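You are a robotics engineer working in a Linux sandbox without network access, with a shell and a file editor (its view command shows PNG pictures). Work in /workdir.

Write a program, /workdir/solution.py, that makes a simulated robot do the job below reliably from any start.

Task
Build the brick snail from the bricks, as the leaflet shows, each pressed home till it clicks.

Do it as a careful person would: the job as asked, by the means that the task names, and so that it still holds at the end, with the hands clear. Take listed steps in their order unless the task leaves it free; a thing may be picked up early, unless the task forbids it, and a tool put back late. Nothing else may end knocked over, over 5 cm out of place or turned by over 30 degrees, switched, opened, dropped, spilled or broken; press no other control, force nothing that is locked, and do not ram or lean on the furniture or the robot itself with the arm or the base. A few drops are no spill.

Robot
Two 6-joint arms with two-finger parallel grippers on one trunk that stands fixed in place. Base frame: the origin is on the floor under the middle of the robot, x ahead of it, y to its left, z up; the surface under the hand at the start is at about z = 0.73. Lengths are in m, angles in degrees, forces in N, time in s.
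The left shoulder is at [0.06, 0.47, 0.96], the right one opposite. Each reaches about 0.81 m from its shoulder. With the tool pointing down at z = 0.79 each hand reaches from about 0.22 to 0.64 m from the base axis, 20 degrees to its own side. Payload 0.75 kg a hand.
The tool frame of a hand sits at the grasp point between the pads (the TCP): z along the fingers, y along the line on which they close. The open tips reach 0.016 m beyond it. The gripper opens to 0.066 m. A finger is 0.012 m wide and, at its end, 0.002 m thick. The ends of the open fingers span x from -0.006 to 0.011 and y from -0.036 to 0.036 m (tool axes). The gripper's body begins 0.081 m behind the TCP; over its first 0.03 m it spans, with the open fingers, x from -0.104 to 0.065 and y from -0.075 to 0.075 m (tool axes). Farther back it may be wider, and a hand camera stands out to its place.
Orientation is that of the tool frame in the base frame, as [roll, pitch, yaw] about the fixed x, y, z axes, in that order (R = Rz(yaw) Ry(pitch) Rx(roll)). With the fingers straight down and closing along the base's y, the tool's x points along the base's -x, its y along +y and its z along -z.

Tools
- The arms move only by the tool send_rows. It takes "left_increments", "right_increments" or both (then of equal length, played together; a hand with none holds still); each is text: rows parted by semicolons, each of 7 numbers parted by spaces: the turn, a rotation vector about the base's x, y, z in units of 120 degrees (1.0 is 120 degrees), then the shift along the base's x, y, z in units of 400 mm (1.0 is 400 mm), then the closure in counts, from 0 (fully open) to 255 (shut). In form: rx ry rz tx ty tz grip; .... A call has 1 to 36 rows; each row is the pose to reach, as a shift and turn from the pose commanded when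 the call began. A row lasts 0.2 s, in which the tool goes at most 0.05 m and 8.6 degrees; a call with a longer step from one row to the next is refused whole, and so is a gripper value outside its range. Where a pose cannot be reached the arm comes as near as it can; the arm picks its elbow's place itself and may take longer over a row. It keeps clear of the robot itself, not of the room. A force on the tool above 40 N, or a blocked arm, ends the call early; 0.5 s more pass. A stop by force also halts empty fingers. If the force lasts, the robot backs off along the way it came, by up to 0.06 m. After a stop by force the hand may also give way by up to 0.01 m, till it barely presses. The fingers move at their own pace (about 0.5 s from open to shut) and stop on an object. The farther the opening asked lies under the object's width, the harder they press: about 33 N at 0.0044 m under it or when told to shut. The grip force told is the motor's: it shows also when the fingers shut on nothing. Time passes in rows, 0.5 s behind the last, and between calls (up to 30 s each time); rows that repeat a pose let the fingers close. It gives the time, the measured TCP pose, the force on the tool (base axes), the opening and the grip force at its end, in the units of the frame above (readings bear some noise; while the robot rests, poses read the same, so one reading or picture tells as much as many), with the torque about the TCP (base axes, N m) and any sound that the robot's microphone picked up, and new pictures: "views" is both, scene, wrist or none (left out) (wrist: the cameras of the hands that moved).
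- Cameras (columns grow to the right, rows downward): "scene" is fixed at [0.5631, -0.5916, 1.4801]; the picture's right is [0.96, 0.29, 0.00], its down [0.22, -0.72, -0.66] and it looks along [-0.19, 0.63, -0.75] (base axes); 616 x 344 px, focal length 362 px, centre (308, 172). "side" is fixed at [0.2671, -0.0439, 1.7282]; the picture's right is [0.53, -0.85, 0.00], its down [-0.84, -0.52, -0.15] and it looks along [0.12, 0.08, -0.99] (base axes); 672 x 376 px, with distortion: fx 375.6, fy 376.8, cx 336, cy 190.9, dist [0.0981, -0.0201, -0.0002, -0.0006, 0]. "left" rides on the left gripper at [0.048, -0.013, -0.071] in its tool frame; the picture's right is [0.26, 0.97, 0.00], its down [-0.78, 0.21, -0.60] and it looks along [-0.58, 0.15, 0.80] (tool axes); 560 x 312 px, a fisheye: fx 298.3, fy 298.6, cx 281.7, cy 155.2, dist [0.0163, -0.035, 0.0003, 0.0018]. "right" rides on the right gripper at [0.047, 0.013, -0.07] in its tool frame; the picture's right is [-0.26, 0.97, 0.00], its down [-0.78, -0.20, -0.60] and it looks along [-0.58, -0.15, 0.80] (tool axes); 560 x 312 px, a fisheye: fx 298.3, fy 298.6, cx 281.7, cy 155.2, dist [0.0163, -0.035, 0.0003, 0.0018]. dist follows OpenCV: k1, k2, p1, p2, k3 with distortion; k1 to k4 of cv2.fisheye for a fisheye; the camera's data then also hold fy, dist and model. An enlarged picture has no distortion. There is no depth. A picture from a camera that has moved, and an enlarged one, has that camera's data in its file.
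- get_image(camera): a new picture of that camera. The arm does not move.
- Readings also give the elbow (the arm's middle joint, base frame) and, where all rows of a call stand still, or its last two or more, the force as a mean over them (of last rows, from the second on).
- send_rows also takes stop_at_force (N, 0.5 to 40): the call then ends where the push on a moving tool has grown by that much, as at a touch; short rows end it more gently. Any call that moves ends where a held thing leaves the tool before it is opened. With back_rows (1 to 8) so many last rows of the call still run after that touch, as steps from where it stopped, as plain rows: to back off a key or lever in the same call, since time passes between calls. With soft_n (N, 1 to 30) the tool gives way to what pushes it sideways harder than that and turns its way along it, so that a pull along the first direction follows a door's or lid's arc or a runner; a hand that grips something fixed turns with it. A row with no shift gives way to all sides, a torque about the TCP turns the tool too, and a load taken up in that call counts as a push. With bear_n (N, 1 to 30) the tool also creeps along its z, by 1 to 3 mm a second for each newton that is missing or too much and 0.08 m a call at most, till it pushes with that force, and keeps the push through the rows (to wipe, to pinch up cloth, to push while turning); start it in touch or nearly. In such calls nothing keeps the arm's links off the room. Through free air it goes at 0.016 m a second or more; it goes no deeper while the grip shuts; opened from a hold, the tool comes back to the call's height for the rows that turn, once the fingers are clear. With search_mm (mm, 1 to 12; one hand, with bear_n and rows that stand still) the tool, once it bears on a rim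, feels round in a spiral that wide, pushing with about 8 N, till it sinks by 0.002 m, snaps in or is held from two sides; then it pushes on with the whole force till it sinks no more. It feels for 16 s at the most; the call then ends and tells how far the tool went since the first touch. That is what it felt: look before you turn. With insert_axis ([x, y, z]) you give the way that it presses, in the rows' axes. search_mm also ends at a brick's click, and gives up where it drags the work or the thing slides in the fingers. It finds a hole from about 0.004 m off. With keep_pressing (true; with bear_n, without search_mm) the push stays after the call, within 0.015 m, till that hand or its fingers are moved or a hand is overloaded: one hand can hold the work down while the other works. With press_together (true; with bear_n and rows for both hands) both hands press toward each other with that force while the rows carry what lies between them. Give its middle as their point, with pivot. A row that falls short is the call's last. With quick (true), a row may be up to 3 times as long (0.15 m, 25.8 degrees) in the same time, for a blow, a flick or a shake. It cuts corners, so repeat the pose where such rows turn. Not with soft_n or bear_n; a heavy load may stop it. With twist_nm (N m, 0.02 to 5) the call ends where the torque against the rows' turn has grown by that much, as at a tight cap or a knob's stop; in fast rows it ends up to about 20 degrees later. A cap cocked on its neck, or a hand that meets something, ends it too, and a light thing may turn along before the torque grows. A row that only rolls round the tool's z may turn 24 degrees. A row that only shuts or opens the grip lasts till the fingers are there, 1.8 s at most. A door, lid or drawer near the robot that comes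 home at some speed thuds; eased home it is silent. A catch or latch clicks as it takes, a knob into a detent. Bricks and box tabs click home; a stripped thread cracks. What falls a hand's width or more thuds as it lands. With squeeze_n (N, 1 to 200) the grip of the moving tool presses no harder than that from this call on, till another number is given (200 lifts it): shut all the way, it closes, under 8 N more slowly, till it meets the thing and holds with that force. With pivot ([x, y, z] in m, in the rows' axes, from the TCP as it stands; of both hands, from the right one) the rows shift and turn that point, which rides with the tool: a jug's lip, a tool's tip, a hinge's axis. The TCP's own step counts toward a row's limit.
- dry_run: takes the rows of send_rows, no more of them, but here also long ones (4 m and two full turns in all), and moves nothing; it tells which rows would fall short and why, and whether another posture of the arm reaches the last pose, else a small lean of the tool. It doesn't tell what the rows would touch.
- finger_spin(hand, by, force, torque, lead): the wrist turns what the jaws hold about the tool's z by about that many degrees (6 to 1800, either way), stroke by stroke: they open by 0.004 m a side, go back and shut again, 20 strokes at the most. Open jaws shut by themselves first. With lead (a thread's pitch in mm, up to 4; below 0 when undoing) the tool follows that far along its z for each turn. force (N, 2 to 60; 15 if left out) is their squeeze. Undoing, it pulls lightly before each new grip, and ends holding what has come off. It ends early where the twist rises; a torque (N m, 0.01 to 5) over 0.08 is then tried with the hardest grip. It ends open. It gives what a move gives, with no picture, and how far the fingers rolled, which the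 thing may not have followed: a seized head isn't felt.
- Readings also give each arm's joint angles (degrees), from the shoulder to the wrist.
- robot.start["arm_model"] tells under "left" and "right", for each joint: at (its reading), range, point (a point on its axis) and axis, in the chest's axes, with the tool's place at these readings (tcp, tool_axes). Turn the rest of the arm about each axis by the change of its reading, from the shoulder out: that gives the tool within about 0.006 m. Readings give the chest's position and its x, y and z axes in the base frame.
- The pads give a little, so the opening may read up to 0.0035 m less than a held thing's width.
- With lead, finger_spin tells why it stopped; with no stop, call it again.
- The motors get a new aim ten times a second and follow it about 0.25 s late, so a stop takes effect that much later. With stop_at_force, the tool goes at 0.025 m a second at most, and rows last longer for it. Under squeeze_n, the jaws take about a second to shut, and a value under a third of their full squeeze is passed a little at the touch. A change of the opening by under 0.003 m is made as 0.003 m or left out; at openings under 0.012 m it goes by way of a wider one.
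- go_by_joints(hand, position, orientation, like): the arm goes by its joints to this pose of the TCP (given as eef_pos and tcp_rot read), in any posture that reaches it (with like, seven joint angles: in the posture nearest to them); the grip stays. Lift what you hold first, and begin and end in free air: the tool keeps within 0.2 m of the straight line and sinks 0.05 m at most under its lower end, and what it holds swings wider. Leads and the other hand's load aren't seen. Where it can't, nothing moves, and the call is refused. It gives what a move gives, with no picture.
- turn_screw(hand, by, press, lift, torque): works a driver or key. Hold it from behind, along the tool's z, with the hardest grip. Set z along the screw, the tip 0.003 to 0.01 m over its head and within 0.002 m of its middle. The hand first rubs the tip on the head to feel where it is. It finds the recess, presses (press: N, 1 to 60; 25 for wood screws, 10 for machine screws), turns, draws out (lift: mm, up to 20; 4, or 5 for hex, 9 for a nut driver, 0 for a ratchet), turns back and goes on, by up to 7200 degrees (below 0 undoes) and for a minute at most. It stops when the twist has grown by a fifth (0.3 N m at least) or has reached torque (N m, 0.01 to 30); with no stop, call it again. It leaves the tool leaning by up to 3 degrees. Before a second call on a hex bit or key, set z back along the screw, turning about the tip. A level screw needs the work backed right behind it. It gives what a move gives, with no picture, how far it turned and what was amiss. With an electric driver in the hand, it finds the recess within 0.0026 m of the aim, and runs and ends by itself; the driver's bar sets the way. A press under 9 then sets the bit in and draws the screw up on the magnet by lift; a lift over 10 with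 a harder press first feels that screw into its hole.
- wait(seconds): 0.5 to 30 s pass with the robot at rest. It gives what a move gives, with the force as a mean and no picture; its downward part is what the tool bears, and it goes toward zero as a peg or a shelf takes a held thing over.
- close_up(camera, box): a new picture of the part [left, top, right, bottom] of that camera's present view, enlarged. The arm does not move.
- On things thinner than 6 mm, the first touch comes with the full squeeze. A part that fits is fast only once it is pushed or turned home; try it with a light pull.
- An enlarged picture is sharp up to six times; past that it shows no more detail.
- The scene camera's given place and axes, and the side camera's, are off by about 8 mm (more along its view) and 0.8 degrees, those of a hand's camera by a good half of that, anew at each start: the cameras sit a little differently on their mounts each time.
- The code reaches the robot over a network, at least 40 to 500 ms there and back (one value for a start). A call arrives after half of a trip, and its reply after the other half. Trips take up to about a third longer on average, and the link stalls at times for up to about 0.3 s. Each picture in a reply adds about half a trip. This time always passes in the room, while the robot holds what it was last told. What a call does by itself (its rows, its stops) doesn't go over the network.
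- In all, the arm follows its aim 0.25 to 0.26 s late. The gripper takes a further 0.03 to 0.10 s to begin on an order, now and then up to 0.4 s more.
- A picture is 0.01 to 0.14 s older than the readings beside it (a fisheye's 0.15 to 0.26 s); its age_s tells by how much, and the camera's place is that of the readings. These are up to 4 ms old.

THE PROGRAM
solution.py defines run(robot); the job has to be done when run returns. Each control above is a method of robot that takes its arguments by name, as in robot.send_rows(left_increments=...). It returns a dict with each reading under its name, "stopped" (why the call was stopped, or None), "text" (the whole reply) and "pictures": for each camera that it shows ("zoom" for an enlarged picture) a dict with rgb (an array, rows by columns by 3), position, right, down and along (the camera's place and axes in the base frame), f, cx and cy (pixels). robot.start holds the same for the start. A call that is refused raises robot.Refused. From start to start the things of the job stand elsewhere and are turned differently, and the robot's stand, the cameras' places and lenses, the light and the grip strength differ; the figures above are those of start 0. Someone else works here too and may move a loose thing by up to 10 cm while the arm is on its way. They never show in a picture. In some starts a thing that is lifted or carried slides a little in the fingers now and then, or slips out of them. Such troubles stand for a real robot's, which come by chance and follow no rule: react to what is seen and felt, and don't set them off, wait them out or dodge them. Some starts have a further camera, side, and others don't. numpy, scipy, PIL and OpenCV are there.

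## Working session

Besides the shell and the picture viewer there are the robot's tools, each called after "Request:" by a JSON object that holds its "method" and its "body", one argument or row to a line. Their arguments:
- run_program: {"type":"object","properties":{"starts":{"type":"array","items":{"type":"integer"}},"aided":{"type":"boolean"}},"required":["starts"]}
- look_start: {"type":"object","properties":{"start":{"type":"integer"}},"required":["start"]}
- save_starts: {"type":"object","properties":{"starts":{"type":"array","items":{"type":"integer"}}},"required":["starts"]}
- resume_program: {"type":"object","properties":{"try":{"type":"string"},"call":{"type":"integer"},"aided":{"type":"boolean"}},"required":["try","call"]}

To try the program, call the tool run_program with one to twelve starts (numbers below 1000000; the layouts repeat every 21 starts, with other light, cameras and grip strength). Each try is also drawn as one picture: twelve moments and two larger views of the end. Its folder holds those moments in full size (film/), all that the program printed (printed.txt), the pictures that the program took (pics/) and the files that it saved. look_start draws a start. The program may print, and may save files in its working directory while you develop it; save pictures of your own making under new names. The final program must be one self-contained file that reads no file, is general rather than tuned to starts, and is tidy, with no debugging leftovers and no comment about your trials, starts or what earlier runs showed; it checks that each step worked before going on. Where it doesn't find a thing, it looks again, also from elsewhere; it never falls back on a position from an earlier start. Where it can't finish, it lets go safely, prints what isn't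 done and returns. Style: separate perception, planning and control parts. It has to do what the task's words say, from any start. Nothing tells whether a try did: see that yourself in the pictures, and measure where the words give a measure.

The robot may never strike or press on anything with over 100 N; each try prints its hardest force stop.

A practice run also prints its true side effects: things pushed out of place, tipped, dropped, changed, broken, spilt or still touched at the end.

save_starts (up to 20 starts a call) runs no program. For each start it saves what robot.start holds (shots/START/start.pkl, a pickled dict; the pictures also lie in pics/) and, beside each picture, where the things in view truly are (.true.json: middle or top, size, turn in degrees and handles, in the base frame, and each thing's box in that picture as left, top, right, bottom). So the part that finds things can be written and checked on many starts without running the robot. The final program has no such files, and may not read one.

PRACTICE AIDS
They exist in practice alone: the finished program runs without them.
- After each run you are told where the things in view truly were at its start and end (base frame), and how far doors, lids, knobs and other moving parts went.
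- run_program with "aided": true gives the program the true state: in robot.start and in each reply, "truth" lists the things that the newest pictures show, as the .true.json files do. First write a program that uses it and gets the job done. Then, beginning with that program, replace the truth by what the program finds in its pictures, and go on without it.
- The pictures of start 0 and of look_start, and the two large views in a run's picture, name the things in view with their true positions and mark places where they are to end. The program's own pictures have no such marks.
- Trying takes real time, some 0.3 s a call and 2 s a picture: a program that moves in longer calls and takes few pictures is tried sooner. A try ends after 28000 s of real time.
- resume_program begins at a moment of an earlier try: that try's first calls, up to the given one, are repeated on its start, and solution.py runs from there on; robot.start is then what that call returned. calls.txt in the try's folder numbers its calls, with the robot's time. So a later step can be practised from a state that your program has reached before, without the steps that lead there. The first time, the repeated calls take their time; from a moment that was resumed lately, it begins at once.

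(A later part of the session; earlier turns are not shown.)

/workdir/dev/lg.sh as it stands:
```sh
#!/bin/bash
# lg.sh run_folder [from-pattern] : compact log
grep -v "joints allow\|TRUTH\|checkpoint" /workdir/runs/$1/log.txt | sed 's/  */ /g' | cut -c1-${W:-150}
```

```bash
cd /workdir && cat src/e_finding.py
```

```text
# ======================================================================================
# Perception: finding the plate, the bricks and the free table in a view from above.
# ======================================================================================

AREA_NEAR, AREA_FAR, AREA_SIDE = 0.14, 0.80, 0.53
GRAIN = 0.8 * MM
GLARE = 0.5
STUD_LEVEL = TABLE + BRICK_HEIGHT + STUD_HEIGHT

TINTS = dict(white=(0, 0, 0), black=(0, 0, 0), yellow=(0.54, 0.26, -0.8), red=(0.81, -0.35, -0.47), blue=(-0.65, -0.1, 0.75))

Sighting = namedtuple("Sighting", "kind pose tint score")
Census = namedtuple("Census", "plate loose ground")


def zoom_boxes(view):
    """Parts of a fixed camera's picture that cover the work area finely enough when enlarged."""
    grid = np.array(list(itertools.product(np.linspace(AREA_NEAR + 0.02, AREA_FAR - 0.02, 40),
                                           np.linspace(0.03 - AREA_SIDE, AREA_SIDE - 0.03, 60), [TABLE])))
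    grid = grid[view.shows(view.pixels(grid), 0)]
    pixels, scales = view.pixels(grid), view.focal / np.linalg.norm(grid - view.frame[:3, 3], axis=1)
    boxes = []
    while len(pixels):
        first = pixels[:, 1].argmin()
        size, margin = np.minimum(view.size * GRAIN * scales[first], view.size), 15 * MM * scales[first]
        band = pixels[:, 1] < pixels[first, 1] + size[1] - 2 * margin
        low = np.clip(np.array([pixels[band, 0].min(), pixels[first, 1]]) - margin, 0, view.size - size)
        high = low + size
        done = ((pixels >= np.where(low > 0, low + margin - 1, -1))
                & (pixels <= np.where(high < view.size - 0.5, high - margin, np.inf))).all(1)
        boxes.append([round(value) for value in (*low, *high)])
        pixels, scales = pixels[~done], scales[~done]
    return boxes


def from_above(views):
    """Joins views from one place into the picture that a camera there would take looking straight down."""
    eye = views[0].frame[:3, 3]
    size = round(2 * AREA_SIDE / GRAIN), round((AREA_FAR - AREA_NEAR) / GRAIN)
    top = View(dict(rgb=np.zeros((*size[::-1], 3)), position=eye, right=(0, -1, 0), down=(-1, 0, 0), along=-UP,
                    f=(eye[2] - TABLE) / GRAIN, cx=(AREA_SIDE - eye[1]) / GRAIN, cy=(AREA_FAR - eye[0]) / GRAIN), GLARE)
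    total = np.zeros((*size[::-1], 4), np.float32)
    for view in views:
        inside = np.pad(view.blocked[1:-1, 1:-1] == 0, 1).astype(np.uint8)
        weight = np.minimum(cv2.distanceTransform(inside, cv2.DIST_L2, 3), 25)[..., None]
        layers = np.concatenate([view.rgb * weight, weight], -1)
        total += cv2.warpPerspective(layers, np.linalg.inv(top.rays()) @ view.rays(), size)
    top.rgb = (total[..., :3] / np.maximum(total[..., 3:], 1e-3)).clip(0, 255).astype(np.uint8)
    top.blocked = cv2.dilate((total[..., 3] < 1).astype(np.uint8), np.ones((5, 5)))
    return top


def stud_spots(top):
    """Places in a view from above that look like a stud, the clearest first."""
    scale = top.focal / (top.frame[2, 3] - STUD_LEVEL)
    gx, gy = (slope.mean(2) for slope in top.slopes)
    response = np.zeros_like(gx)
    for angle in np.arange(16) * np.pi / 8:
        cos, sin = np.float32([np.cos(angle), np.sin(angle)])
        across, sideways = gx * cos + gy * sin, np.abs(gy * cos - gx * sin)
        for radius, sign in ((STUD_INNER, 1), (STUD_OUTER, -1)):
            clean = np.maximum(np.maximum(sign * across, -GLARE * sign * across) - 0.7 * sideways - 0.004, 0)
            back = np.float32([[1, 0, -radius * scale * cos], [0, 1, -radius * scale * sin]])
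            response += cv2.warpAffine(clean / (clean + 0.03), back, tuple(top.size)) / 32
    rows, columns = np.nonzero((response == cv2.dilate(response, np.ones((15, 15)))) & (response > 0.27) & (top.blocked == 0))
    order = np.argsort(-response[rows, columns])
    return top.ground(np.c_[columns, rows][order], STUD_LEVEL)


def fit_level(view, bodies, guess, slack):
    """Refines the pose of a group that lies level on the table; the guess is in the base frame."""
    seen = inverse(view.frame) @ guess
    prior = seen, spread(seen, 10 * MM, 8 * MM, 1 * DEG, 8 * DEG)
    return refine(view, bodies, refine(view, bodies, seen, slack, prior).pose, 1 * MM, prior)


def on_the_table(view, frame):
    """The pose on the table that looks most like this pose in the camera's frame."""
    found = view.frame @ frame
    return flat_pose(*view.ground(view.project(frame[:3, 3]), TABLE), yaw_of(found))


def mostly_seen(view, kind, frame):
    return view.shows(view.project(apply(frame, kind.point))).mean() > 0.7


def best_turn(search, kind, step):
    yaws = np.arange(0, kind.symmetry, step) if kind.symmetry else [0]
    return max((search.best(kind.alone, flat_pose(*search.spot[:2], TABLE, yaw)) for yaw in yaws), key=lambda found: found[0])


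def find_plate(top, spots, model):
    """Looks for the plate, with what is built on it, where studs are crowded. Returns its fit or None."""
    best = -np.inf, None
    for _ in range(3):
        close = np.linalg.norm(spots[:, None] - spots, axis=2) < 70 * MM
        if len(spots) == 0 or close.sum(1).max() < 12:
            break
        crowd = close[close.sum(1).argmax()]
        middle = np.r_[spots[crowd, :2].mean(0), TABLE + PLATE_HEIGHT + 2 * MM]
        _, guess = best_turn(Search(top, middle, 70 * MM, 0.13, 1.2 * MM), PLATE, 1.5 * DEG)
        seen = fit_level(top, PLATE.alone, guess, 3 * MM).pose
        for twin in PLATE.twins():
            fit = fit_level(top, model, top.frame @ count_studs(top, model, seen @ twin, guess), 1 * MM)
            weight = evidence(top, model, fit.pose)
            log('    plate? %.2f %.0f' % (fit.score, weight), (top.frame @ fit.pose)[:3, 3]) #D
            if fit.score > 0.36 and mostly_seen(top, PLATE, fit.pose) and weight > best[0]:
                best = weight, fit
        if best[1] is not None:
            break
        spots = spots[~crowd]
    return best[1]


def tint_of(view, kind, frame):
    """The hue of a brick at this pose in the camera's frame: a vector, of unit length unless the brick is pale."""
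    inner = (kind.corners - kind.corners.mean(0)) * 0.85 + kind.corners.mean(0)
    mask = np.zeros_like(view.blocked)
    cv2.fillConvexPoly(mask, cv2.convexHull(view.project(apply(frame, inner)).astype(np.int32)), 1)
    tints = view.log[mask > 0] - view.log[mask > 0].mean(1, keepdims=True)
    vivid = np.linalg.norm(tints, axis=1)
    tint = np.median(tints[vivid >= np.median(vivid)], axis=0)
    return tint / max(norm(tint), 0.6)


def find_brick(top, spot):
    """Tries every kind of brick round a spot. Returns the kind that fits best and its fit."""
    search = Search(top, spot - 2 * MM * UP, 27 * MM, 62 * MM, GRAIN)
    fits = [(kind, fit_level(top, kind.alone, best_turn(search, kind, 2.4 * MM / kind.half[0])[1], 2.5 * MM))
            for kind in (ROUND, TWO, SLOPE, THREE, FOUR)]
    return max(fits, key=lambda option: (option[1].score - 0.38) * option[1].count)


def find_parts(top, model):
    """Sightings of the plate and of the upright bricks. What is found is left out of the further search."""
    spots, found, unseen = stud_spots(top), [], top.blocked.copy()

    def note(kind, fit, bodies):
        found.append(Sighting(kind, on_the_table(top, fit.pose), tint_of(top, kind, fit.pose), fit.score))
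        for shape, place in bodies:
            top.block(apply(fit.pose @ place, np.r_[shape.corners, shape.studs]), grow=2)

    fit = find_plate(top, spots, model)
    if fit:
        note(PLATE, fit, model)
    for spot in spots[top.shows(top.pixels(spots))][:160]:
        for _ in range(2):
            if not top.shows(top.pixels(spot)):
                break
            kind, fit = find_brick(top, spot)
            find_parts.all.append((spot, kind, fit)) #D
            if fit.score < 0.53 or fit.stud_score < 0.4 or not mostly_seen(top, kind, fit.pose):
                break
            note(kind, fit, kind.alone)
    top.blocked = unseen
    return found
find_parts.all = [] #D


def merged(known, fresh):
    """Adds what only a further view shows, shifted by as much as the two views differ on the things round it."""
    gaps = np.array([[apart(a.pose, b.pose) + (a.kind is not b.kind or norm(a.tint - b.tint) > 0.6)
                      for b in fresh] for a in known]).reshape(len(known), len(fresh))
    pairs = [(known[i], fresh[j]) for i, j in zip(*linear_sum_assignment(np.minimum(gaps, 0.06))) if gaps[i, j] < 0.06]
    result = list(known)
    for sighting in fresh:
        if any(sighting is b for _, b in pairs):
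            continue
        if pairs:
            weights = [1 / (apart(b.pose, sighting.pose) ** 2 + 0.05 ** 2) ** 2 for _, b in pairs]
            offset = np.average([a.pose[:3, 3] - b.pose[:3, 3] for a, b in pairs], axis=0, weights=weights)
            sighting = sighting._replace(pose=shift(*offset) @ sighting.pose)
        rivals = [other for other in result if apart(other.pose, sighting.pose) < other.kind.half[1] + sighting.kind.half[1] - 6 * MM]
        if all(other.kind.half[0] < sighting.kind.half[0] for other in rivals):
            result = [other for other in result if not any(other is rival for rival in rivals)] + [sighting]
    return result


def among(frame, others):
    return sum(apart(frame, other) < 20 * MM for other in others)


def allot(sightings, places, doubted):
    """Pairs sightings with the places that still need a brick. Those at doubted poses are the last choice."""
    def cost(sighting, place):
        if sighting.kind is not place.kind:
            return 9
        return norm(sighting.tint - TINTS[place.colour]) - sighting.score + 0.5 * among(sighting.pose, doubted)

    costs = np.array([[cost(sighting, place) for place in places] for sighting in sightings]).reshape(len(sightings), len(places))
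    return [Piece(places[j].colour, places[j].kind, sightings[i].pose)
            for i, j in zip(*linear_sum_assignment(np.minimum(costs, 0.3))) if costs[i, j] < 0.3]


def has_colour(view, piece, frame):
    """Whether the picture has the piece's colour where the piece would be at this pose in the camera's frame."""
    middle = view.project(apply(frame, piece.kind.core))
    return view.shows(middle) and norm(tint_of(view, piece.kind, frame) - TINTS[piece.colour]) < 0.6


def stray_guesses(view, piece, spot, columns):
    """Poses round a spot, on the table or on the columns, at which the edges of a brick fit best; level and leaning."""
    kind, searches, guesses = piece.kind, [], []
    for step in itertools.product(np.arange(-2, 3) * 32 * MM, repeat=2):
        corners = spot + (*step, 0) + box_corners((-12 * MM, -12 * MM, 0), (12 * MM, 12 * MM, 0))
        for level in set(np.max([np.where(level_gaps(corners, c) < 0, c.top, TABLE) for c in columns], axis=0).round(3)):
            foot = np.r_[spot[:2] + step, level]
            if view.shows(view.pixels(foot + 15 * MM * UP)):
                searches.append((foot, Search(view, foot + 15 * MM * UP, 17 * MM, norm(kind.half) + 30 * MM, GRAIN)))
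    for rest in kind.rests():
        yaws = np.arange(0, 2 * np.pi if abs(rest[2, 2]) < 0.9 else kind.symmetry or DEG, min(3 * MM / kind.half[0], 12 * DEG))
        tries = [search.best(kind.alone, flat_pose(*foot, yaw) @ rest, most=120) for foot, search in searches for yaw in yaws]
        ranked = (guess for _, guess in sorted(tries, key=lambda found: -found[0]))
        guesses += itertools.islice((guess for guess in ranked if has_colour(view, piece, inverse(view.frame) @ guess)), 8)
    tilts = 14 * DEG * np.array([(0, 0, 0), (1, 0, 0), (-1, 0, 0), (0, 1, 0), (0, -1, 0)])
    return [nudged(guess @ shift(*kind.core), np.r_[0, 0, 0, tilt]) @ shift(*-kind.core) for guess in guesses for tilt in tilts]


def find_stray(view, piece, spot, model, plate):
    """Looks round a spot for a brick that may lie anyhow: (the weight of the evidence, its pose or None).

    `plate` is the model's pose in the camera's frame. What a guess would hide of the model counts against it.
    """
    kind, best = piece.kind, (12, None)
    screens = [(shape, plate @ at) for shape, at in model]
    inside = kind.core + 0.6 * (kind.outline - kind.core)
    unscreened = evidence(view, model, plate)
    for guess in stray_guesses(view, piece, spot, [column_of(shape, view.frame @ at) for shape, at in screens]):
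        seen = inverse(view.frame) @ guess
        for slack in (4 * MM, 2 * MM, 1 * MM):
            fit = refine(view, kind.alone, seen, slack, (seen, spread(seen, 6 * MM, 6 * MM, 8 * DEG, 8 * DEG)), screens)
            seen = fit.pose
        free = all(shape.depth(apply(inverse(at) @ seen, inside)).max() < 0 for shape, at in screens)
        if free and fit.score > FAIR_FIT and has_colour(view, piece, seen):
            weight = evidence(view, kind.alone, seen, screens) + min(evidence(view, model, plate, [(kind, seen)]) - unscreened, 0)
            find_stray.all.append((weight, fit, norm(tint_of(view, kind, seen) - TINTS[piece.colour]))) #D
            best = max(best, (weight, view.frame @ seen), key=lambda found: found[0])
    return best
find_stray.all = [] #D


class Ground:
    """A map of where the table is bare but for the parts.

    `blocks` are the dark boxes that stand on it, `litter` are the spots where something small and unknown lies.
    """

    CELL = 5 * GRAIN
    TALL = 78 * MM

    def __init__(self, top, sightings, earlier=None):
        ticks = np.arange(AREA_NEAR, AREA_FAR, self.CELL), np.arange(-AREA_SIDE, AREA_SIDE, self.CELL)
        self.grid = np.stack(np.broadcast_arrays(ticks[0][:, None], ticks[1], TABLE), -1)
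        pixels = top.pixels(self.grid)
        slope = np.sqrt(sum((part ** 2).mean(2) for part in gradients(top.log, 1.5)))
        smooth = (lookup(cv2.dilate(slope, np.ones((5, 5))), pixels) < 0.024) & top.shows(pixels)
        labels = cv2.connectedComponents(self._grown(smooth, -8 * MM).astype(np.uint8), connectivity=4)[1]
        bare, parts = np.zeros_like(smooth), np.zeros_like(smooth)
        for sighting in sightings:
            gaps = level_gaps(self.grid, column_of(sighting.kind, sighting.pose))
            votes = np.bincount(labels[gaps < 40 * MM], minlength=2)[1:]
            bare |= (labels == votes.argmax() + 1) & (votes.max() > 0)
            parts |= gaps < 22 * MM
        grey = cv2.GaussianBlur(top.log.mean(2), (0, 0), 2)
        dark = (grey < np.median(lookup(grey, pixels)[bare | parts]) - 0.45).astype(np.uint8) & (top.blocked == 0)
        strays = np.unique(labels[~self._hull(parts) | (lookup(dark, pixels) > 0)])
        bare = self._grown(self._grown(bare | (labels > 0) & ~np.isin(labels, strays), 14 * MM), -6 * MM)
        table = self._hull(bare)
        self.extent = self._grown(self._hull(parts), 60 * MM) | (earlier.extent if earlier else False)
        free = (bare | parts & table) & self.extent
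        self._room = self._depth(free) - self._depth(~free)
        _, _, sizes, middles = cv2.connectedComponentsWithStats((table & ~smooth & ~parts).astype(np.uint8))
        small = (sizes[:, 4] * self.CELL ** 2 > (14 * MM) ** 2) & (sizes[:, 2:4].max(1) * self.CELL < 0.11)
        self.litter = [self.grid[round(row), round(column)] for column, row in middles[small]]
        self.blocks = self._blocks(top, (lookup(dark, pixels) > 0) & table & ~bare & ~parts) or (earlier.blocks if earlier else [])

    def _blocks(self, top, dark):
        """A box stands where both its foot and its top fall within a dark outline."""
        count, labels = cv2.connectedComponents(self._grown(self._grown(dark, -10 * MM), 10 * MM).astype(np.uint8))
        tops = top.ground(top.pixels(self.grid + self.TALL * UP), TABLE)
        blocks = []
        for outline in (self._hull(labels == label) for label in range(1, count)):
            foot = self.grid[outline & self._read(outline, tops)]
            middle, size, angle = cv2.minAreaRect(foot[:, :2].astype(np.float32))
            if min(size) > 40 * MM:
                blocks.append(Column(flat_pose(*middle, 0, angle * DEG), np.array(size) / 2 + 6 * MM, TABLE + self.TALL + 2 * MM))
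        return blocks

    def _depth(self, mask):
        """For each cell of a region: how far it is from the nearest cell outside."""
        return np.minimum(cv2.distanceTransform(mask.astype(np.uint8), cv2.DIST_L2, 5), 250) * self.CELL

    def _grown(self, mask, by):
        return self._depth(~mask) <= by if by > 0 else self._depth(mask) > -by

    @staticmethod
    def _hull(mask):
        hull = np.zeros(mask.shape, np.uint8)
        if mask.any():
            cv2.fillConvexPoly(hull, cv2.convexHull(cv2.findNonZero(mask.astype(np.uint8))), 1)
        return hull > 0

    def _read(self, field, points):
        cells = np.rint((points[..., :2] - self.grid[0, 0, :2]) / self.CELL).astype(int).clip(0, np.array(field.shape) - 1)
        return field[cells[..., 0], cells[..., 1]]

    def room(self, points):
        """How far inside the bare table these points lie."""
        return self._read(self._room, points)

    def gap(self, points):
        """How far these points are from the nearest block."""
        return np.min([np.ones(points.shape[:-1])] + [level_gaps(points, block) for block in self.blocks], axis=0)

    def spots(self, radius):
        spots = self.grid[::4, ::4].reshape(-1, 3)
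        return spots[self.room(spots) > radius]


def survey(tops, model, places, doubted, ground):
    """Takes in views from above, one after the other, until the plate and a brick for each place are found."""
    sightings, views = [], []
    for top in tops:
        fresh = find_parts(top, model)
        views.append((len(fresh), top))
        sightings = merged(sightings, fresh)
        plate = max((seen for seen in sightings if seen.kind is PLATE), key=lambda seen: seen.score, default=None)
        loose = allot(sightings, places, doubted)
        log('  SURVEY', len(fresh), len(sightings), len(loose), 'of', len(places), bool(plate), ['%.2f' % seen.score for seen in fresh]); draw_top(top, fresh) #D
        if plate and len(loose) == len(places) and not any(among(piece.pose, doubted) for piece in loose):
            break
    return plate and Census(plate.pose, loose, Ground(max(views, key=lambda view: view[0])[1], sightings, ground))
```

```bash
cd /workdir && cat src/g_plans.py
```

```text
# ======================================================================================
# Planning: grasps, free spots and the plate's place.
# ======================================================================================

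DOWN = pose(turn((0, np.pi, 0)))
GRIP_DEPTH = 11.5 * MM
STUD_SPAN = PITCH + 2 * STUD_OUTER
FULL_OPENING = 66 * MM
PICK_REACH, SEAT_REACH = 0.59, 0.56
BODY_FRONT = 0.255
AMPLE, SCANT = 7 * MM, 1.5 * MM
RISKY = 4.5
JOINT_MARGINS = np.array([14, 1.5, 8, 14, 14, 14]) * DEG

Column = namedtuple("Column", "pose half top")
Hold = namedtuple("Hold", "cost tool width rest", defaults=[np.eye(4)])
Grasp = namedtuple("Grasp", "cost tool opening rest")
Relay = namedtuple("Relay", "chain grasp target")
Drag = namedtuple("Drag", "chain tool move")


def column_of(kind, frame):
    """The upright box that a part takes up."""
    corners = apply(frame, np.r_[kind.corners, kind.studs])
    across = unit(max(frame[:2, :3].T, key=norm))
    footprint = flat_pose(0, 0, 0, np.arctan2(across[1], across[0]))
    inside = apply(inverse(footprint), corners)
    low, high = inside.min(0), inside.max(0)
    return Column(footprint @ shift(*(low + high)[:2] / 2), (high - low)[:2] / 2, high[2])


def level_gaps(points, column):
    outside = np.abs(apply(inverse(column.pose), points)[..., :2]) - column.half
    return np.linalg.norm(np.maximum(outside, 0), axis=-1) + np.minimum(outside.max(-1), 0)


def clearance(points, columns):
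    """How near the points come to the columns. Height above a column counts as room."""
    return min([np.maximum(level_gaps(points, c), 2 * (points[..., 2] - c.top)).min() for c in columns], default=1.0)


def hand_body():
    """Points on the fingers' rail, the camera and the housing opposite it, in the tool's frame."""
    rail = [(x, y, z) for x, z in ((-38, -99), (-28, -81), (-7, -81), (14, -81), (28, -99)) for y in range(-75, 76, 15)]
    camera = [(x, y, z) for x, z in ((30, -80), (45, -69), (55, -69), (65, -78)) for y in (-24, -8, 8, 24)]
    housing = [(x, y, z) for x, z in ((-60, -114), (-82, -104), (-104, -96), (-114, -114)) for y in (-22, 0, 22)]
    return MM * np.array(rail + camera + housing)


HAND_BODY = hand_body()
FINGER = MM * np.array([(share * (6 + 0.34 * min(h, 56)), side * (2.5 + 0.43 * min(h, 56)), 16 - h)
                        for h in (0, 4, 8, 12, 18, 26, 36, 46, 56, 66, 76, 86) for share in (-1, -0.5, 0, 0.5, 1) for side in (0, 1)])


def hand_points(opening):
    return np.concatenate([*on_fingers(FINGER, opening), HAND_BODY])


def hand_room(tool, opening, columns, moves=np.zeros(3)):
    """The room that the hand has at this pose and on these moves from it. Its body is less surely placed than its fingers."""
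    points = apply(tool, hand_points(opening)) + moves
    fingers, body = np.split(points, [-len(HAND_BODY)], axis=-2)
    return min(clearance(fingers, columns), (clearance(body, columns) - 4 * MM) / 2, 3 * (points[..., 2].min() - TABLE - 3 * MM))


class Layout:
    """What is known of the things on the table.

    `doubted` are poses where a brick was looked for in vain, `foiled` are tool poses where a grasp went wrong,
    and `lost` is a brick that has got away, at its last known pose.
    """

    def __init__(self):
        self.ground = self.plate = self.lost = None
        self.loose, self.built = [], []
        self.doubted, self.foiled = [], []

    def take_in(self, census):
        """Notes where things are now. The ends of a bare plate keep their names."""
        plate = census.plate
        if self.plate and not self.built:
            plate = max((plate @ twin for twin in PLATE.twins()), key=lambda twin: twin[:3, 0] @ self.plate.pose[:3, 0])
        self.plate, self.loose, self.ground = Piece("green", PLATE, plate), census.loose + self.strays(), census.ground

    def lose(self, piece, frame):
        self.loose, self.lost = self.without(piece).loose, Piece(piece.colour, piece.kind, frame)

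    def strays(self):
        return [piece for piece in self.loose if piece.astray]

    def unprovided(self, pieces):
        """The empty places that are left when each of these pieces has been given one."""
        places = self.missing()
        for piece in pieces:
            places.remove(next(filter(piece.matches, places)))
        return places

    def model(self):
        return PLATE.alone + [(brick.kind, brick.pose) for brick in self.built]

    def missing(self):
        return [place for place in LEAFLET if place not in self.built]

    def failures(self, tool):
        return sum(apart(tool, other) < 20 * MM and norm(difference(tool, other)[3:]) < 12 * DEG for other in self.foiled)

    def without(self, piece):
        other = copy.copy(self)
        other.loose = [loose for loose in self.loose if loose is not piece]
        return other

    def columns(self, but=(), near=None, within=0.2):
        parts = [(piece.kind, piece.pose) for piece in self.loose + [self.plate] if piece not in but]
        parts += [(brick.kind, self.plate.pose @ brick.pose) for brick in self.built]
        return self.ground.blocks + [column_of(kind, at) for kind, at in parts if near is None or apart(at, near) < within + kind.half[0]]


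def strain(chain, tool):
    """The cost of a low tool pose near the end of the arm's reach or near the robot's body; infinite past them."""
    q = chain.solve(tool) - chain.bias
    spare = np.minimum(q - chain.limits[:, 0], chain.limits[:, 1] - q)
    stretch = chain.stretch(tool)
    if stretch > PICK_REACH or (spare < JOINT_MARGINS).any() or q[4] < 16 * DEG:
        return np.inf
    told = chain.forward(q)
    jutting = 60 * MM * max(told[0, 0], 0) ** 2 * np.clip(4 * told[0, 2], 0, 1)
    ahead = apply(told, -0.1 * UP)[0] - BODY_FRONT + 16 * MM * told[0, 0] ** 2 - jutting
    excesses = (stretch - 0.55) / 0.04, (8 * DEG - spare[1]) / (4 * DEG), (20 * MM - ahead) / (12 * MM)
    return sum(max(excess, 0) ** 2 for excess in excesses) + abs(q[5]) / 8 if ahead > 0 else np.inf


def within_reach(chain, tool):
    return strain(chain, tool) < np.inf


def holds(kind, for_building):
    """Ways to take an upright part, with the tool's pose in the part's frame."""
    if kind is PLATE:
        places = [(i * PITCH, j * PITCH) for i in range(-5, 6) for j in (-2, 0, 2)]
        for (x, y), quarter, lean in itertools.product(places, range(4), (0, -15, 15, -25, 25)):
            tips = flat_pose(x, y, PLATE_HEIGHT + 1 * MM, quarter * np.pi / 2) @ pose(turn((0, lean * DEG, 0)))
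            yield Hold(8 * np.hypot(x, y) + abs(lean) / 15, tips @ shift(z=FINGER_TIP) @ DOWN, STUD_SPAN)
        return
    crosswise = kind is TWO or (kind is THREE and not for_building)
    yaws = range(0, 360, 15 if kind is ROUND else 90 if crosswise else 180)
    leans = [(0, 0)] if for_building else itertools.product(range(-40, 41, 5), (0, -10, 10))
    for yaw, (lean, sideways) in itertools.product(yaws, leans):
        length, width = kind.half if yaw % 180 == 0 else kind.half[::-1]
        spare = min(max(length - 16 * MM, 0), 6 * MM if for_building else np.inf)
        for along in {0, -spare, spare}:
            depth = GRIP_DEPTH if for_building else 10 * MM if sideways else 8 * MM + abs(lean) * 0.08 * MM
            tips = shift(-3 * MM if kind is SLOPE else 0) @ flat_pose(0, 0, depth, yaw * DEG) @ shift(along)
            tool = tips @ pose(turn((0, lean * DEG, 0)) @ turn((sideways * DEG, 0, 0))) @ shift(z=FINGER_TIP) @ DOWN
            cost = (lean / 25) ** 2 + abs(sideways) / 4 + 40 * abs(along)
            yield Hold(cost, tool, 2 * width + abs(sideways) * 0.2 * MM)


def righting_holds(kind, frame):
    """Ways to take a brick that lies toppled at this pose, each with the rest in which it is then set down.

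    Leaning one way to take it and the other way to let go, the hand turns it by up to a quarter turn about the line
    on which the fingers close; the last of the way it may tip by itself. A brick that can only be taken by its top
    and bottom is first stood on end. The last choice is to move it without turning it up.
    """
    up = frame[2, :3]
    x, y, z = np.eye(3)
    sides = [twin[:3, 1] for twin in kind.twins(24)] if kind is ROUND else [y, -y] + [x, -x] * (kind in (TWO, THREE))
    axes = [(axis, z) for axis in sides if abs(axis @ up) < (0.15 if kind is ROUND else 0.6)]
    axes += [(axis, up if axes else x) for axis in (z, -z) if abs(axis @ up) < 0.6]
    for axis, wanted in axes:
        now, extent = unit(up - (up @ axis) * axis), kind.outline @ axis
        core = np.r_[kind.studs.mean(0)[:2], kind.height / 2]
        core += ((extent.min() + extent.max()) / 2 - core @ axis) * axis
        angle = np.arctan2(axis @ np.cross(now, wanted), now @ wanted) / DEG
        turns = [np.clip(way, -90, 90) for way in (angle, angle - np.copysign(360, angle)) if 20 < abs(way) < 200]
        ways = [(3 * abs(share - 0.5) + 2.5 * (1 - part), share * part * way, part * way)
                for way in turns for part in (1, 0.72) for share in (0.25, 0.33, 0.42, 0.5, 0.58, 0.67, 0.75)]
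        ways += [(2.6 + abs(lean) / 40, lean, 0) for lean in (0, -15, 15, -30, 30)]
        for (cost, lean, way), short in itertools.product(ways, (0, 3 * MM, 6 * MM)):
            back, then = turn(lean * DEG * axis) @ now, turn(way * DEG * axis) @ now
            tool = pose(np.array([np.cross(back, axis), axis, -back]).T, core + (FINGER_TIP - 3 * MM + short) * back)
            yield Hold(cost + 100 * short, tool, np.ptp(extent), kind.resting(np.array([axis, np.cross(then, axis), then])))


def cramp(room):
    """The cost of passing things with no more room than this."""
    return (max(AMPLE - room, 0) / (3 * MM)) ** 2 if room >= SCANT else np.inf


def rate_hold(chain, layout, tool, width, columns, margins=(8 * MM, 5 * MM, 3 * MM)):
    """The cost of bringing the open hand to this pose, and the best opening for it."""
    effort = strain(chain, tool) + max(unit((chain.shoulder - tool[:3, 3])[:2]) @ tool[:2, 2], 0)
    if effort == np.inf:
        return np.inf, 0.0
    safety, opening = -1.0, 0.0
    for margin in margins:
        trial = min(width + 2 * margin, FULL_OPENING)
        room = min(hand_room(tool, trial, columns), (trial - width) / 2)
        safety, opening = max((safety, opening), (room, trial))
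        if room >= margin - 1e-6:
            break
    return effort + cramp(safety) + 3 * layout.failures(tool), opening


def grasps(chain, layout, piece, for_building=False):
    """All ways in which this arm can take a piece, the best first."""
    columns = layout.columns([piece], piece.pose)
    margins = (2.4 * MM,) if piece.kind is PLATE else (8 * MM, 5 * MM, 3 * MM)
    options = righting_holds(piece.kind, piece.pose) if toppled(piece.pose) else holds(piece.kind, for_building)
    found = []
    for hold in sorted(options, key=lambda hold: hold.cost):
        if found and hold.cost > found[0].cost + 2 and piece.kind is not PLATE:
            break
        extra, opening = rate_hold(chain, layout, piece.pose @ hold.tool, hold.width, columns, margins)
        if extra < np.inf:
            found = sorted(found + [Grasp(hold.cost + extra, hold.tool, opening, hold.rest)], key=lambda grasp: grasp.cost)
    return found


def seatings(chain, layout, place, hold):
    """The poses, in the plate's frame, in which a brick so held can be set on its place, with costs, the best first."""
    found = []
    for twin in place.kind.twins(24):
        target = place.pose @ twin
        closing = (target @ hold)[:3, 1]
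        across_the_wall = abs(closing[0 if place.kind is ROUND else 1]) > 0.99
        effort = strain(chain, layout.plate.pose @ target @ hold) if across_the_wall else np.inf
        if effort < np.inf:
            found.append((effort + 100 * apart(target @ hold, shift(*footing(place))), target))
    return sorted(found, key=lambda option: option[0])


def building_grasp(chain, layout, piece, place):
    """The best grasp with which the piece can go straight to its place, if there is a good one."""
    if toppled(piece.pose) or not piece.matches(place):
        return None
    options = [grasp._replace(cost=grasp.cost + cost) for grasp in grasps(chain, layout, piece, for_building=True)
               for cost, _ in seatings(chain, layout, place, grasp.tool)]
    return min(options, key=lambda grasp: grasp.cost, default=None)


def next_holds(builder, layout, piece, rest):
    """The holds with which the building arm could go on with a brick that rests so."""
    if toppled(rest):
        return [hold for hold in righting_holds(piece.kind, rest) if hold.cost < 0.35]
    place, options = next(filter(piece.matches, layout.missing())), list(holds(piece.kind, for_building=True))
    return [hold for hold in options if seatings(builder, layout, place, hold.tool)] or options


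def free_spots(chain, builder, layout, piece, keep_off=()):
    """Spots where the building arm can take a brick up again, the best first, with their costs.

    The building arm itself keeps the patch that both arms reach free, as far as it can.
    """
    spots = layout.ground.spots(18 * MM + norm(piece.kind.half))
    span = np.linalg.norm(spots[:, :2] - builder.shoulder[:2], axis=1)
    room = np.min([level_gaps(spots, column) for column in layout.columns([piece]) + list(keep_off)], axis=0)
    room -= norm(piece.kind.half)
    costs = (np.maximum(30 * MM - room, 0) / (10 * MM)) ** 2 + (np.maximum(span - 0.53, 0) / 0.03) ** 2
    costs += 4 * np.linalg.norm(spots[:, :2] - piece.pose[:2, 3], axis=1)
    if chain is builder:
        costs += 0.7 * (np.linalg.norm(spots[:, :2] - builder.shoulder[:2] * (1, -1), axis=1) < PICK_REACH + 0.04)
    good = np.flatnonzero((room > 8 * MM) & (span < PICK_REACH - 0.02) & (span > 0.25) & (layout.ground.gap(spots) > 75 * MM))
    return [(costs[k], spots[k]) for k in good[np.argsort(costs[good])]]


def best_put_down(chain, builder, layout, piece, grasp, keep_off=()):
    """Where this arm best sets down a brick that it holds so: (cost, the brick's pose or None)."""
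    best = np.inf, None
    lean, again = norm((grasp.rest @ grasp.tool)[:2, 2]), next_holds(builder, layout, piece, grasp.rest)
    for cost, spot in free_spots(chain, builder, layout, piece, keep_off):
        if cost > best[0]:
            break
        if norm((spot - chain.shoulder)[:2]) > PICK_REACH + chain.tool * lean + 0.02:
            continue
        columns = layout.columns([piece], shift(*spot))
        for yaw in range(0, 360, 20):
            target = flat_pose(*spot, yaw * DEG) @ grasp.rest
            extra, _ = rate_hold(chain, layout, target @ grasp.tool, grasp.opening - 10 * MM, columns, (5 * MM,))
            if cost + extra < best[0]:
                extra += min(hold.cost + rate_hold(builder, layout, target @ hold.tool, hold.width, columns)[0] for hold in again)
                best = min(best, (cost + extra, target), key=lambda option: option[0])
    return best


def plan_relay(chains, builder, layout, piece, keep_off=()):
    """How a brick is best carried to a free spot, or None."""
    best = np.inf, None
    for chain in chains:
        tried = set()
        for grasp in grasps(chain, layout, piece):
            lean = round(norm((grasp.rest @ grasp.tool)[:2, 2]), 1)
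            if grasp.cost < min(best[0], RISKY) and lean not in tried:
                tried.add(lean)
                cost, target = best_put_down(chain, builder, layout, piece, grasp, keep_off)
                best = min(best, (grasp.cost + cost, Relay(chain, grasp, target)), key=lambda option: option[0])
    return best[1]


def plan_making_way(chains, builder, layout, piece, keep_off=()):
    """Another brick that keeps this one from being relayed and can be moved, and where that one must not go."""
    for other in sorted(layout.without(piece).loose, key=lambda other: apart(other.pose, piece.pose)):
        relay = plan_relay(chains, builder, layout.without(other), piece, keep_off)
        if relay:
            needed = [Column(at, piece.kind.half + 15 * MM, TABLE) for at in (piece.pose, relay.target)] + list(keep_off)
            if plan_relay(chains, builder, layout, other, needed):
                return other, needed
    return None


def touches(chain, layout, piece):
    """Poses, in a brick's frame, in which the shut fingers rest between its studs, with costs, the best first."""
    studs, found = piece.kind.studs, []
    columns = layout.columns([piece], piece.pose)
    gaps = [studs.mean(0)] if len(studs) <= 4 else [studs[k:k + 4].mean(0) for k in range(0, len(studs) - 2, 2)]
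    outward = np.arctan2(*(piece.pose[:3, 3] - chain.shoulder)[1::-1])
    ways = [np.pi, *(outward + np.arange(-40, 41, 10) * DEG)]
    for gap, way, lean in itertools.product(gaps, ways, np.arange(0, 41, 5) * DEG):
        tips = flat_pose(*gap[:2], piece.kind.height, way - yaw_of(piece.pose)) @ pose(turn((0, -lean, 0)))
        tips = tips @ shift(5 * MM * np.sin(lean))
        tool = raised(tips, 3 * MM * np.sin(lean)) @ shift(z=FINGER_TIP) @ DOWN
        for hold in (tool @ flat_pose(0, 0, 0, roll) for roll in np.arange(4) * np.pi / 2):
            at = piece.pose @ hold
            cost = (lean / (25 * DEG)) ** 2 + abs(at[2, 1]) + strain(chain, at) + 3 * layout.failures(at)
            if cost < np.inf:
                found.append((cost + cramp(hand_room(at, 0, columns)), hold))
    return sorted((option for option in found if option[0] < np.inf), key=lambda option: option[0])


def plan_drag(chains, layout, piece):
    """How a brick that cannot be gripped where it lies is best drawn over the table by the finger ends, or None."""
    columns, others = layout.columns([piece], piece.pose), layout.without(piece)
    outline = apply(piece.pose, piece.kind.point[~piece.kind.on_rim][::4]) * (1, 1, 0)
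    cramped = min(clearance(outline, columns), 12 * MM) - 0.1 * MM
    options = {chain: touches(chain, layout, piece)[:6] for chain in chains}
    best = np.inf, None
    for length, angle in itertools.product(np.arange(30, 120, 20) * MM, np.arange(0, 360, 20) * DEG):
        move = length * np.array([np.cos(angle), np.sin(angle), 0])
        steps = np.linspace(0, move, 8)[:, None]
        if min(clearance(outline + steps, columns), layout.ground.room(outline + move).min()) < cramped:
            continue
        moved = Piece(piece.colour, piece.kind, shift(*move) @ piece.pose)
        drags = [(cost + 10 * length + cramp(hand_room(piece.pose @ tool, 0, columns, steps[1:])), Drag(chain, tool, move))
                 for chain in chains for cost, tool in options[chain] if within_reach(chain, moved.pose @ tool)]
        cost, drag = min(drags, key=lambda option: option[0], default=(np.inf, None))
        if cost < best[0]:
            then = min((grasp.cost for chain in chains for grasp in grasps(chain, others, moved)[:1]), default=np.inf)
            best = min(best, (cost + then if then < RISKY else np.inf, drag), key=lambda option: option[0])
    return best[1]


def seat_margins(chain, plate, places, moves=np.zeros((1, 3))):
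    """For each move of the plate from this pose: by how much all these places are then well within reach."""
    seats = np.array([(plate @ place.pose)[:3, 3] for place in places]) + moves[:, None]
    wrists = seats + UP * (GRIP_DEPTH + FINGER_TIP + 10 * MM + chain.tool)
    return np.minimum(SEAT_REACH - np.linalg.norm(wrists - chain.shoulder, axis=2), seats[..., 0] - BODY_FRONT - 30 * MM).min(1)


def sweep(start, goal):
    """Columns over the ground that the plate covers on its way."""
    step = difference(goal, start)
    return [Column(nudged(start, share * step), PLATE.half, TABLE + PLATE_HEIGHT) for share in np.linspace(0, 1, 6)]


def in_the_way(layout, goal):
    path = sweep(layout.plate.pose, goal)
    outlines = [apply(piece.pose, piece.kind.corners) for piece in layout.loose]
    return [piece for piece, corners in zip(layout.loose, outlines)
            if min(level_gaps(corners, column).min() for column in path) < 12 * MM]


def plan_site(chains, layout):
    """The arm that builds, and the plate's pose now and for building; a bare plate has no front or back."""
    options = []
    ticks = np.arange(-14, 15) * 15 * MM
    moves = np.array(list(itertools.product(ticks, ticks, [0])))
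    outline = PLATE.point[~PLATE.on_rim][::8]
    for chain, twin in itertools.product(chains, [np.eye(4)] if layout.built else PLATE.twins()):
        start = layout.plate.pose @ twin
        out_of_reach = sum(apart(piece.pose, shift(*chain.shoulder)) > PICK_REACH - 0.02 for piece in layout.loose)
        if seat_margins(chain, start, layout.missing()) > 0:
            options.append((0.3 * out_of_reach, chain, start, start))
        for yaw in np.arange(-60, 61, 15) * DEG:
            turned = nudged(start, np.r_[0, 0, 0, UP * yaw])
            margins = seat_margins(chain, turned, layout.missing(), moves)
            on_table = layout.ground.room(apply(turned, outline) + moves[:, None]).min(1) > 12 * MM
            for move in moves[on_table & (margins > 12 * MM) & (margins < 60 * MM)]:
                options.append((0.3 * out_of_reach + 1 + 12 * norm(move) + abs(yaw), chain, start, shift(*move) @ turned))
    best = np.inf, None
    for cost, chain, start, goal in sorted(options, key=lambda option: option[0]):
        if cost > best[0]:
            break
        if goal is not start:
            cost += len(in_the_way(layout, goal @ inverse(start) @ layout.plate.pose))
            if layout.ground.gap(apply(goal, outline)).min() < 45 * MM:
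                continue
        best = min(best, (cost, (chain, start, goal)), key=lambda option: option[0])
    return best[1]


def passing_height(chain, layout, start, goal, points):
    """The height at which the TCP takes these points of the hand and its load clear over all on the way."""
    postures = np.linspace(chain.solve(start), chain.solve(goal), 13)
    relative = np.concatenate([points @ chain.forward(q)[:3, :3].T for q in postures])
    radius = np.linalg.norm(relative[:, :2], axis=1)
    path = np.linspace(start[:3, 3], goal[:3, 3], 40)
    height = TABLE + BRICK_HEIGHT + STUD_HEIGHT - relative[:, 2].min()
    for column in layout.columns():
        near = radius > level_gaps(path, column).min() - 20 * MM
        if near.any():
            height = max(height, column.top - relative[near, 2].min())
    return height + 14 * MM


def viewpoints(chains, layout, spot):
    """Two ways, as (chain, tool pose), to look at a spot on the table from near by and from opposite sides."""
    tops = [column.top for column in layout.columns() if level_gaps(spot, column) < 0.11]
    height = max(tops + [STUD_LEVEL]) + 65 * MM
    options = []
    for chain, yaw in itertools.product(chains, np.arange(12) * 30 * DEG):
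        tool = flat_pose(*spot[:2], height, yaw) @ shift(-0.2 * (height - TABLE)) @ DOWN
        if within_reach(chain, tool):
            options.append((strain(chain, tool), chain, tool))
    found = []
    for _ in range(min(len(options), 2)):
        found.append(min(options, key=lambda option: option[0] + sum(
            2 * tool[:3, 0] @ option[2][:3, 0] + (chain is not option[1]) for chain, tool in found))[1:])
    return found


def hiding_places(layout):
    """Spots where a brick may lie that does not show from afar."""
    on_the_plate = apply(layout.plate.pose, [(x, 0, 0) for x in (-55 * MM, 55 * MM)])
    return [frame[:3, 3] for frame in layout.doubted[-1:]] + layout.ground.litter + list(on_the_plate)


def open_side(layout, place):
    """The direction, in the plate's frame, that leads away from a place's neighbours in its layer."""
    offsets = [place.pose[:3, 3] - brick.pose[:3, 3] for brick in layout.built]
    beside = [offset for offset in offsets if abs(offset[2]) < 1 * MM]
    return unit(min(beside, key=norm)) if beside else np.array([1.0, 0, 0])


def pressing_spot(place):
    """Where the finger ends best press on a brick's studs, in the plate's frame."""
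    studs = apply(place.pose, place.kind.studs.mean(0))
    return studs if place.kind is SLOPE else np.r_[footing(place)[:2], studs[2]]


def topmost(layout):
    """The built bricks that can be pressed from above, the latest first, but those on the overhang last."""
    def covers(upper, lower):
        return (upper.pose[2, 3] > lower.pose[2, 3]
                and level_gaps(pressing_spot(lower), column_of(upper.kind, upper.pose)) < PITCH - 1 * MM)

    bare = [brick for brick in reversed(layout.built) if not any(covers(other, brick) for other in layout.built)]
    return sorted(bare, key=lambda brick: brick.kind is ROUND)
```

```bash
cd /workdir && for s in 14 16 116 124; do echo "== $s"; W=900 dev/lg.sh 038_start$s | grep -n "LOOSE\|SETBACK" | cut -c1-720; done
```

```text
== 14
15: LOOSE [('yellow 2x4 brick', [0.367, -0.225]), ('yellow 2x4 brick', [0.298, 0.065]), ('yellow 2x3 brick', [0.512, -0.087]), ('yellow 2x2 slope', [0.43, -0.161]), ('blue 2x4 brick', [0.562, -0.25]), ('white 2x2 brick', [0.269, -0.044]), ('white 2x2 brick', [0.283, -0.215]), ('red 2x2 slope', [0.548, 0.082]), ('red 2x2 slope', [0.579, -0.072]), ('white 2x3 brick', [0.391, -0.073]), ('black round', [0.591, 0.18]), ('black round', [0.581, 0.012]), ('red 2x3 brick', [0.382, 0.28]), ('yellow 2x2 brick', [0.273, 0.251])] [0.423 0.11 ] -101.45569554167089 [(array([0.488, 0.372]), array([0.068, 0.062]))] litter [array([0.656, 0.482]), array([0.772, 0.35 ])]
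205:SETBACK the red 2x3 brick is not where it was seen
215: LOOSE [('yellow 2x3 brick', [0.512, -0.087]), ('blue 2x4 brick', [0.562, -0.25]), ('white 2x2 brick', [0.269, -0.044]), ('red 2x2 slope', [0.548, 0.082]), ('white 2x2 brick', [0.283, -0.215]), ('white 2x3 brick', [0.391, -0.073]), ('red 2x2 slope', [0.579, -0.072]), ('black round', [0.591, 0.18]), ('black round', [0.581, 0.012]), ('red 2x3 brick', [0.386, 0.356]), ('yellow 2x2 brick', [0.273, 0.251])] [0.422 0.116] 78.2620495777812 [(array([0.488, 0.372]), array([0.068, 0.062]))] litter [array([0.656, 0.482]), array([0.772, 0.35 ])]
== 16
17: LOOSE [('yellow 2x4 brick', [0.309, -0.207]), ('red 2x2 slope', [0.559, -0.284]), ('blue 2x4 brick', [0.508, -0.38]), ('yellow 2x2 slope', [0.452, -0.194]), ('yellow 2x4 brick', [0.553, 0.067]), ('red 2x3 brick', [0.5, 0.158]), ('black round', [0.506, 0.065]), ('yellow 2x3 brick', [0.327, -0.049]), ('red 2x2 slope', [0.451, -0.034]), ('black round', [0.427, 0.033]), ('white 2x3 brick', [0.355, -0.302]), ('yellow 2x2 brick', [0.327, 0.181]), ('white 2x2 brick', [0.409, -0.127]), ('white 2x2 brick', [0.665, -0.359])] [ 0.58 -0.107] -100.67396050639134 [(array([0.554, 0.316]), array([0.056, 0.036]))] litter [array([ 0.304, -0.27 ]), array([ 0.312, -0.09 ]), array([ 0.348, -0.35 ]), array([ 0.456, -0.238]), arr
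37:SETBACK the yellow 2x2 slope is not where it was seen
50: LOOSE [('yellow 2x4 brick', [0.309, -0.207]), ('red 2x2 slope', [0.559, -0.284]), ('blue 2x4 brick', [0.508, -0.38]), ('yellow 2x2 slope', [0.429, -0.27]), ('yellow 2x4 brick', [0.553, 0.067]), ('red 2x3 brick', [0.5, 0.158]), ('yellow 2x3 brick', [0.327, -0.049]), ('black round', [0.506, 0.065]), ('red 2x2 slope', [0.451, -0.034]), ('black round', [0.427, 0.033]), ('white 2x3 brick', [0.355, -0.302]), ('yellow 2x2 brick', [0.327, 0.181]), ('white 2x2 brick', [0.409, -0.128]), ('white 2x2 brick', [0.665, -0.359])] [ 0.58 -0.107] -100.67901104623508 [(array([0.554, 0.316]), array([0.056, 0.036]))] litter [array([ 0.308, -0.27 ]), array([ 0.312, -0.09 ]), array([ 0.348, -0.35 ]), array([ 0.412, -0.17 ]), arra
== 116
13: LOOSE [('yellow 2x4 brick', [0.43, -0.187]), ('yellow 2x4 brick', [0.294, 0.116]), ('yellow 2x3 brick', [0.464, 0.332]), ('yellow 2x2 brick', [0.287, 0.201]), ('yellow 2x2 slope', [0.538, -0.196]), ('blue 2x4 brick', [0.309, -0.168]), ('red 2x2 slope', [0.522, 0.29]), ('red 2x3 brick', [0.313, 0.334]), ('white 2x3 brick', [0.206, -0.196]), ('white 2x2 brick', [0.436, -0.094]), ('white 2x2 brick', [0.254, 0.007]), ('red 2x2 slope', [0.221, -0.093]), ('black round', [0.55, 0.226]), ('black round', [0.278, 0.061])] [0.467 0.063] -120.5686440456027 [(array([0.442, 0.456]), array([0.048, 0.06 ]))] litter []
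96:SETBACK the yellow 2x4 brick is not where it was seen
106: LOOSE [('yellow 2x4 brick', [0.372, -0.157]), ('yellow 2x3 brick', [0.464, 0.332]), ('yellow 2x2 brick', [0.287, 0.201]), ('blue 2x4 brick', [0.309, -0.168]), ('yellow 2x2 slope', [0.538, -0.196]), ('red 2x2 slope', [0.522, 0.29]), ('red 2x3 brick', [0.313, 0.334]), ('white 2x3 brick', [0.206, -0.196]), ('white 2x2 brick', [0.436, -0.094]), ('white 2x2 brick', [0.254, 0.007]), ('red 2x2 slope', [0.221, -0.093]), ('black round', [0.55, 0.226]), ('black round', [0.278, 0.061])] [0.422 0.096] 59.58598628642766 [(array([0.442, 0.456]), array([0.048, 0.06 ]))] litter []
== 124
11: LOOSE [('yellow 2x4 brick', [0.491, 0.026]), ('yellow 2x3 brick', [0.304, 0.08]), ('yellow 2x4 brick', [0.385, 0.12]), ('yellow 2x2 brick', [0.303, -0.007]), ('red 2x3 brick', [0.229, -0.089]), ('blue 2x4 brick', [0.359, -0.263]), ('white 2x3 brick', [0.308, -0.366]), ('yellow 2x2 slope', [0.465, -0.234]), ('red 2x2 slope', [0.23, 0.099]), ('white 2x2 brick', [0.467, 0.216]), ('red 2x2 slope', [0.25, -0.181]), ('white 2x2 brick', [0.23, -0.271]), ('black round', [0.259, 0.243]), ('black round', [0.203, 0.23])] [ 0.44 -0.117] -2.7602920764968393 [(array([0.434, 0.384]), array([0.064, 0.06 ]))] litter [array([0.2 , 0.306]), array([0.648, 0.202])]
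289:SETBACK the yellow 2x2 brick is not where it was seen
297: LOOSE [('yellow 2x3 brick', [0.304, 0.08]), ('yellow 2x2 brick', [0.256, -0.065]), ('blue 2x4 brick', [0.359, -0.263]), ('red 2x2 slope', [0.23, 0.099]), ('white 2x2 brick', [0.467, 0.216]), ('red 2x2 slope', [0.25, -0.181]), ('white 2x2 brick', [0.23, -0.271]), ('black round', [0.259, 0.243]), ('black round', [0.203, 0.23])] [ 0.424 -0.131] 177.0346638374764 [(array([0.434, 0.384]), array([0.064, 0.06 ]))] litter [array([0.2 , 0.302])]
```

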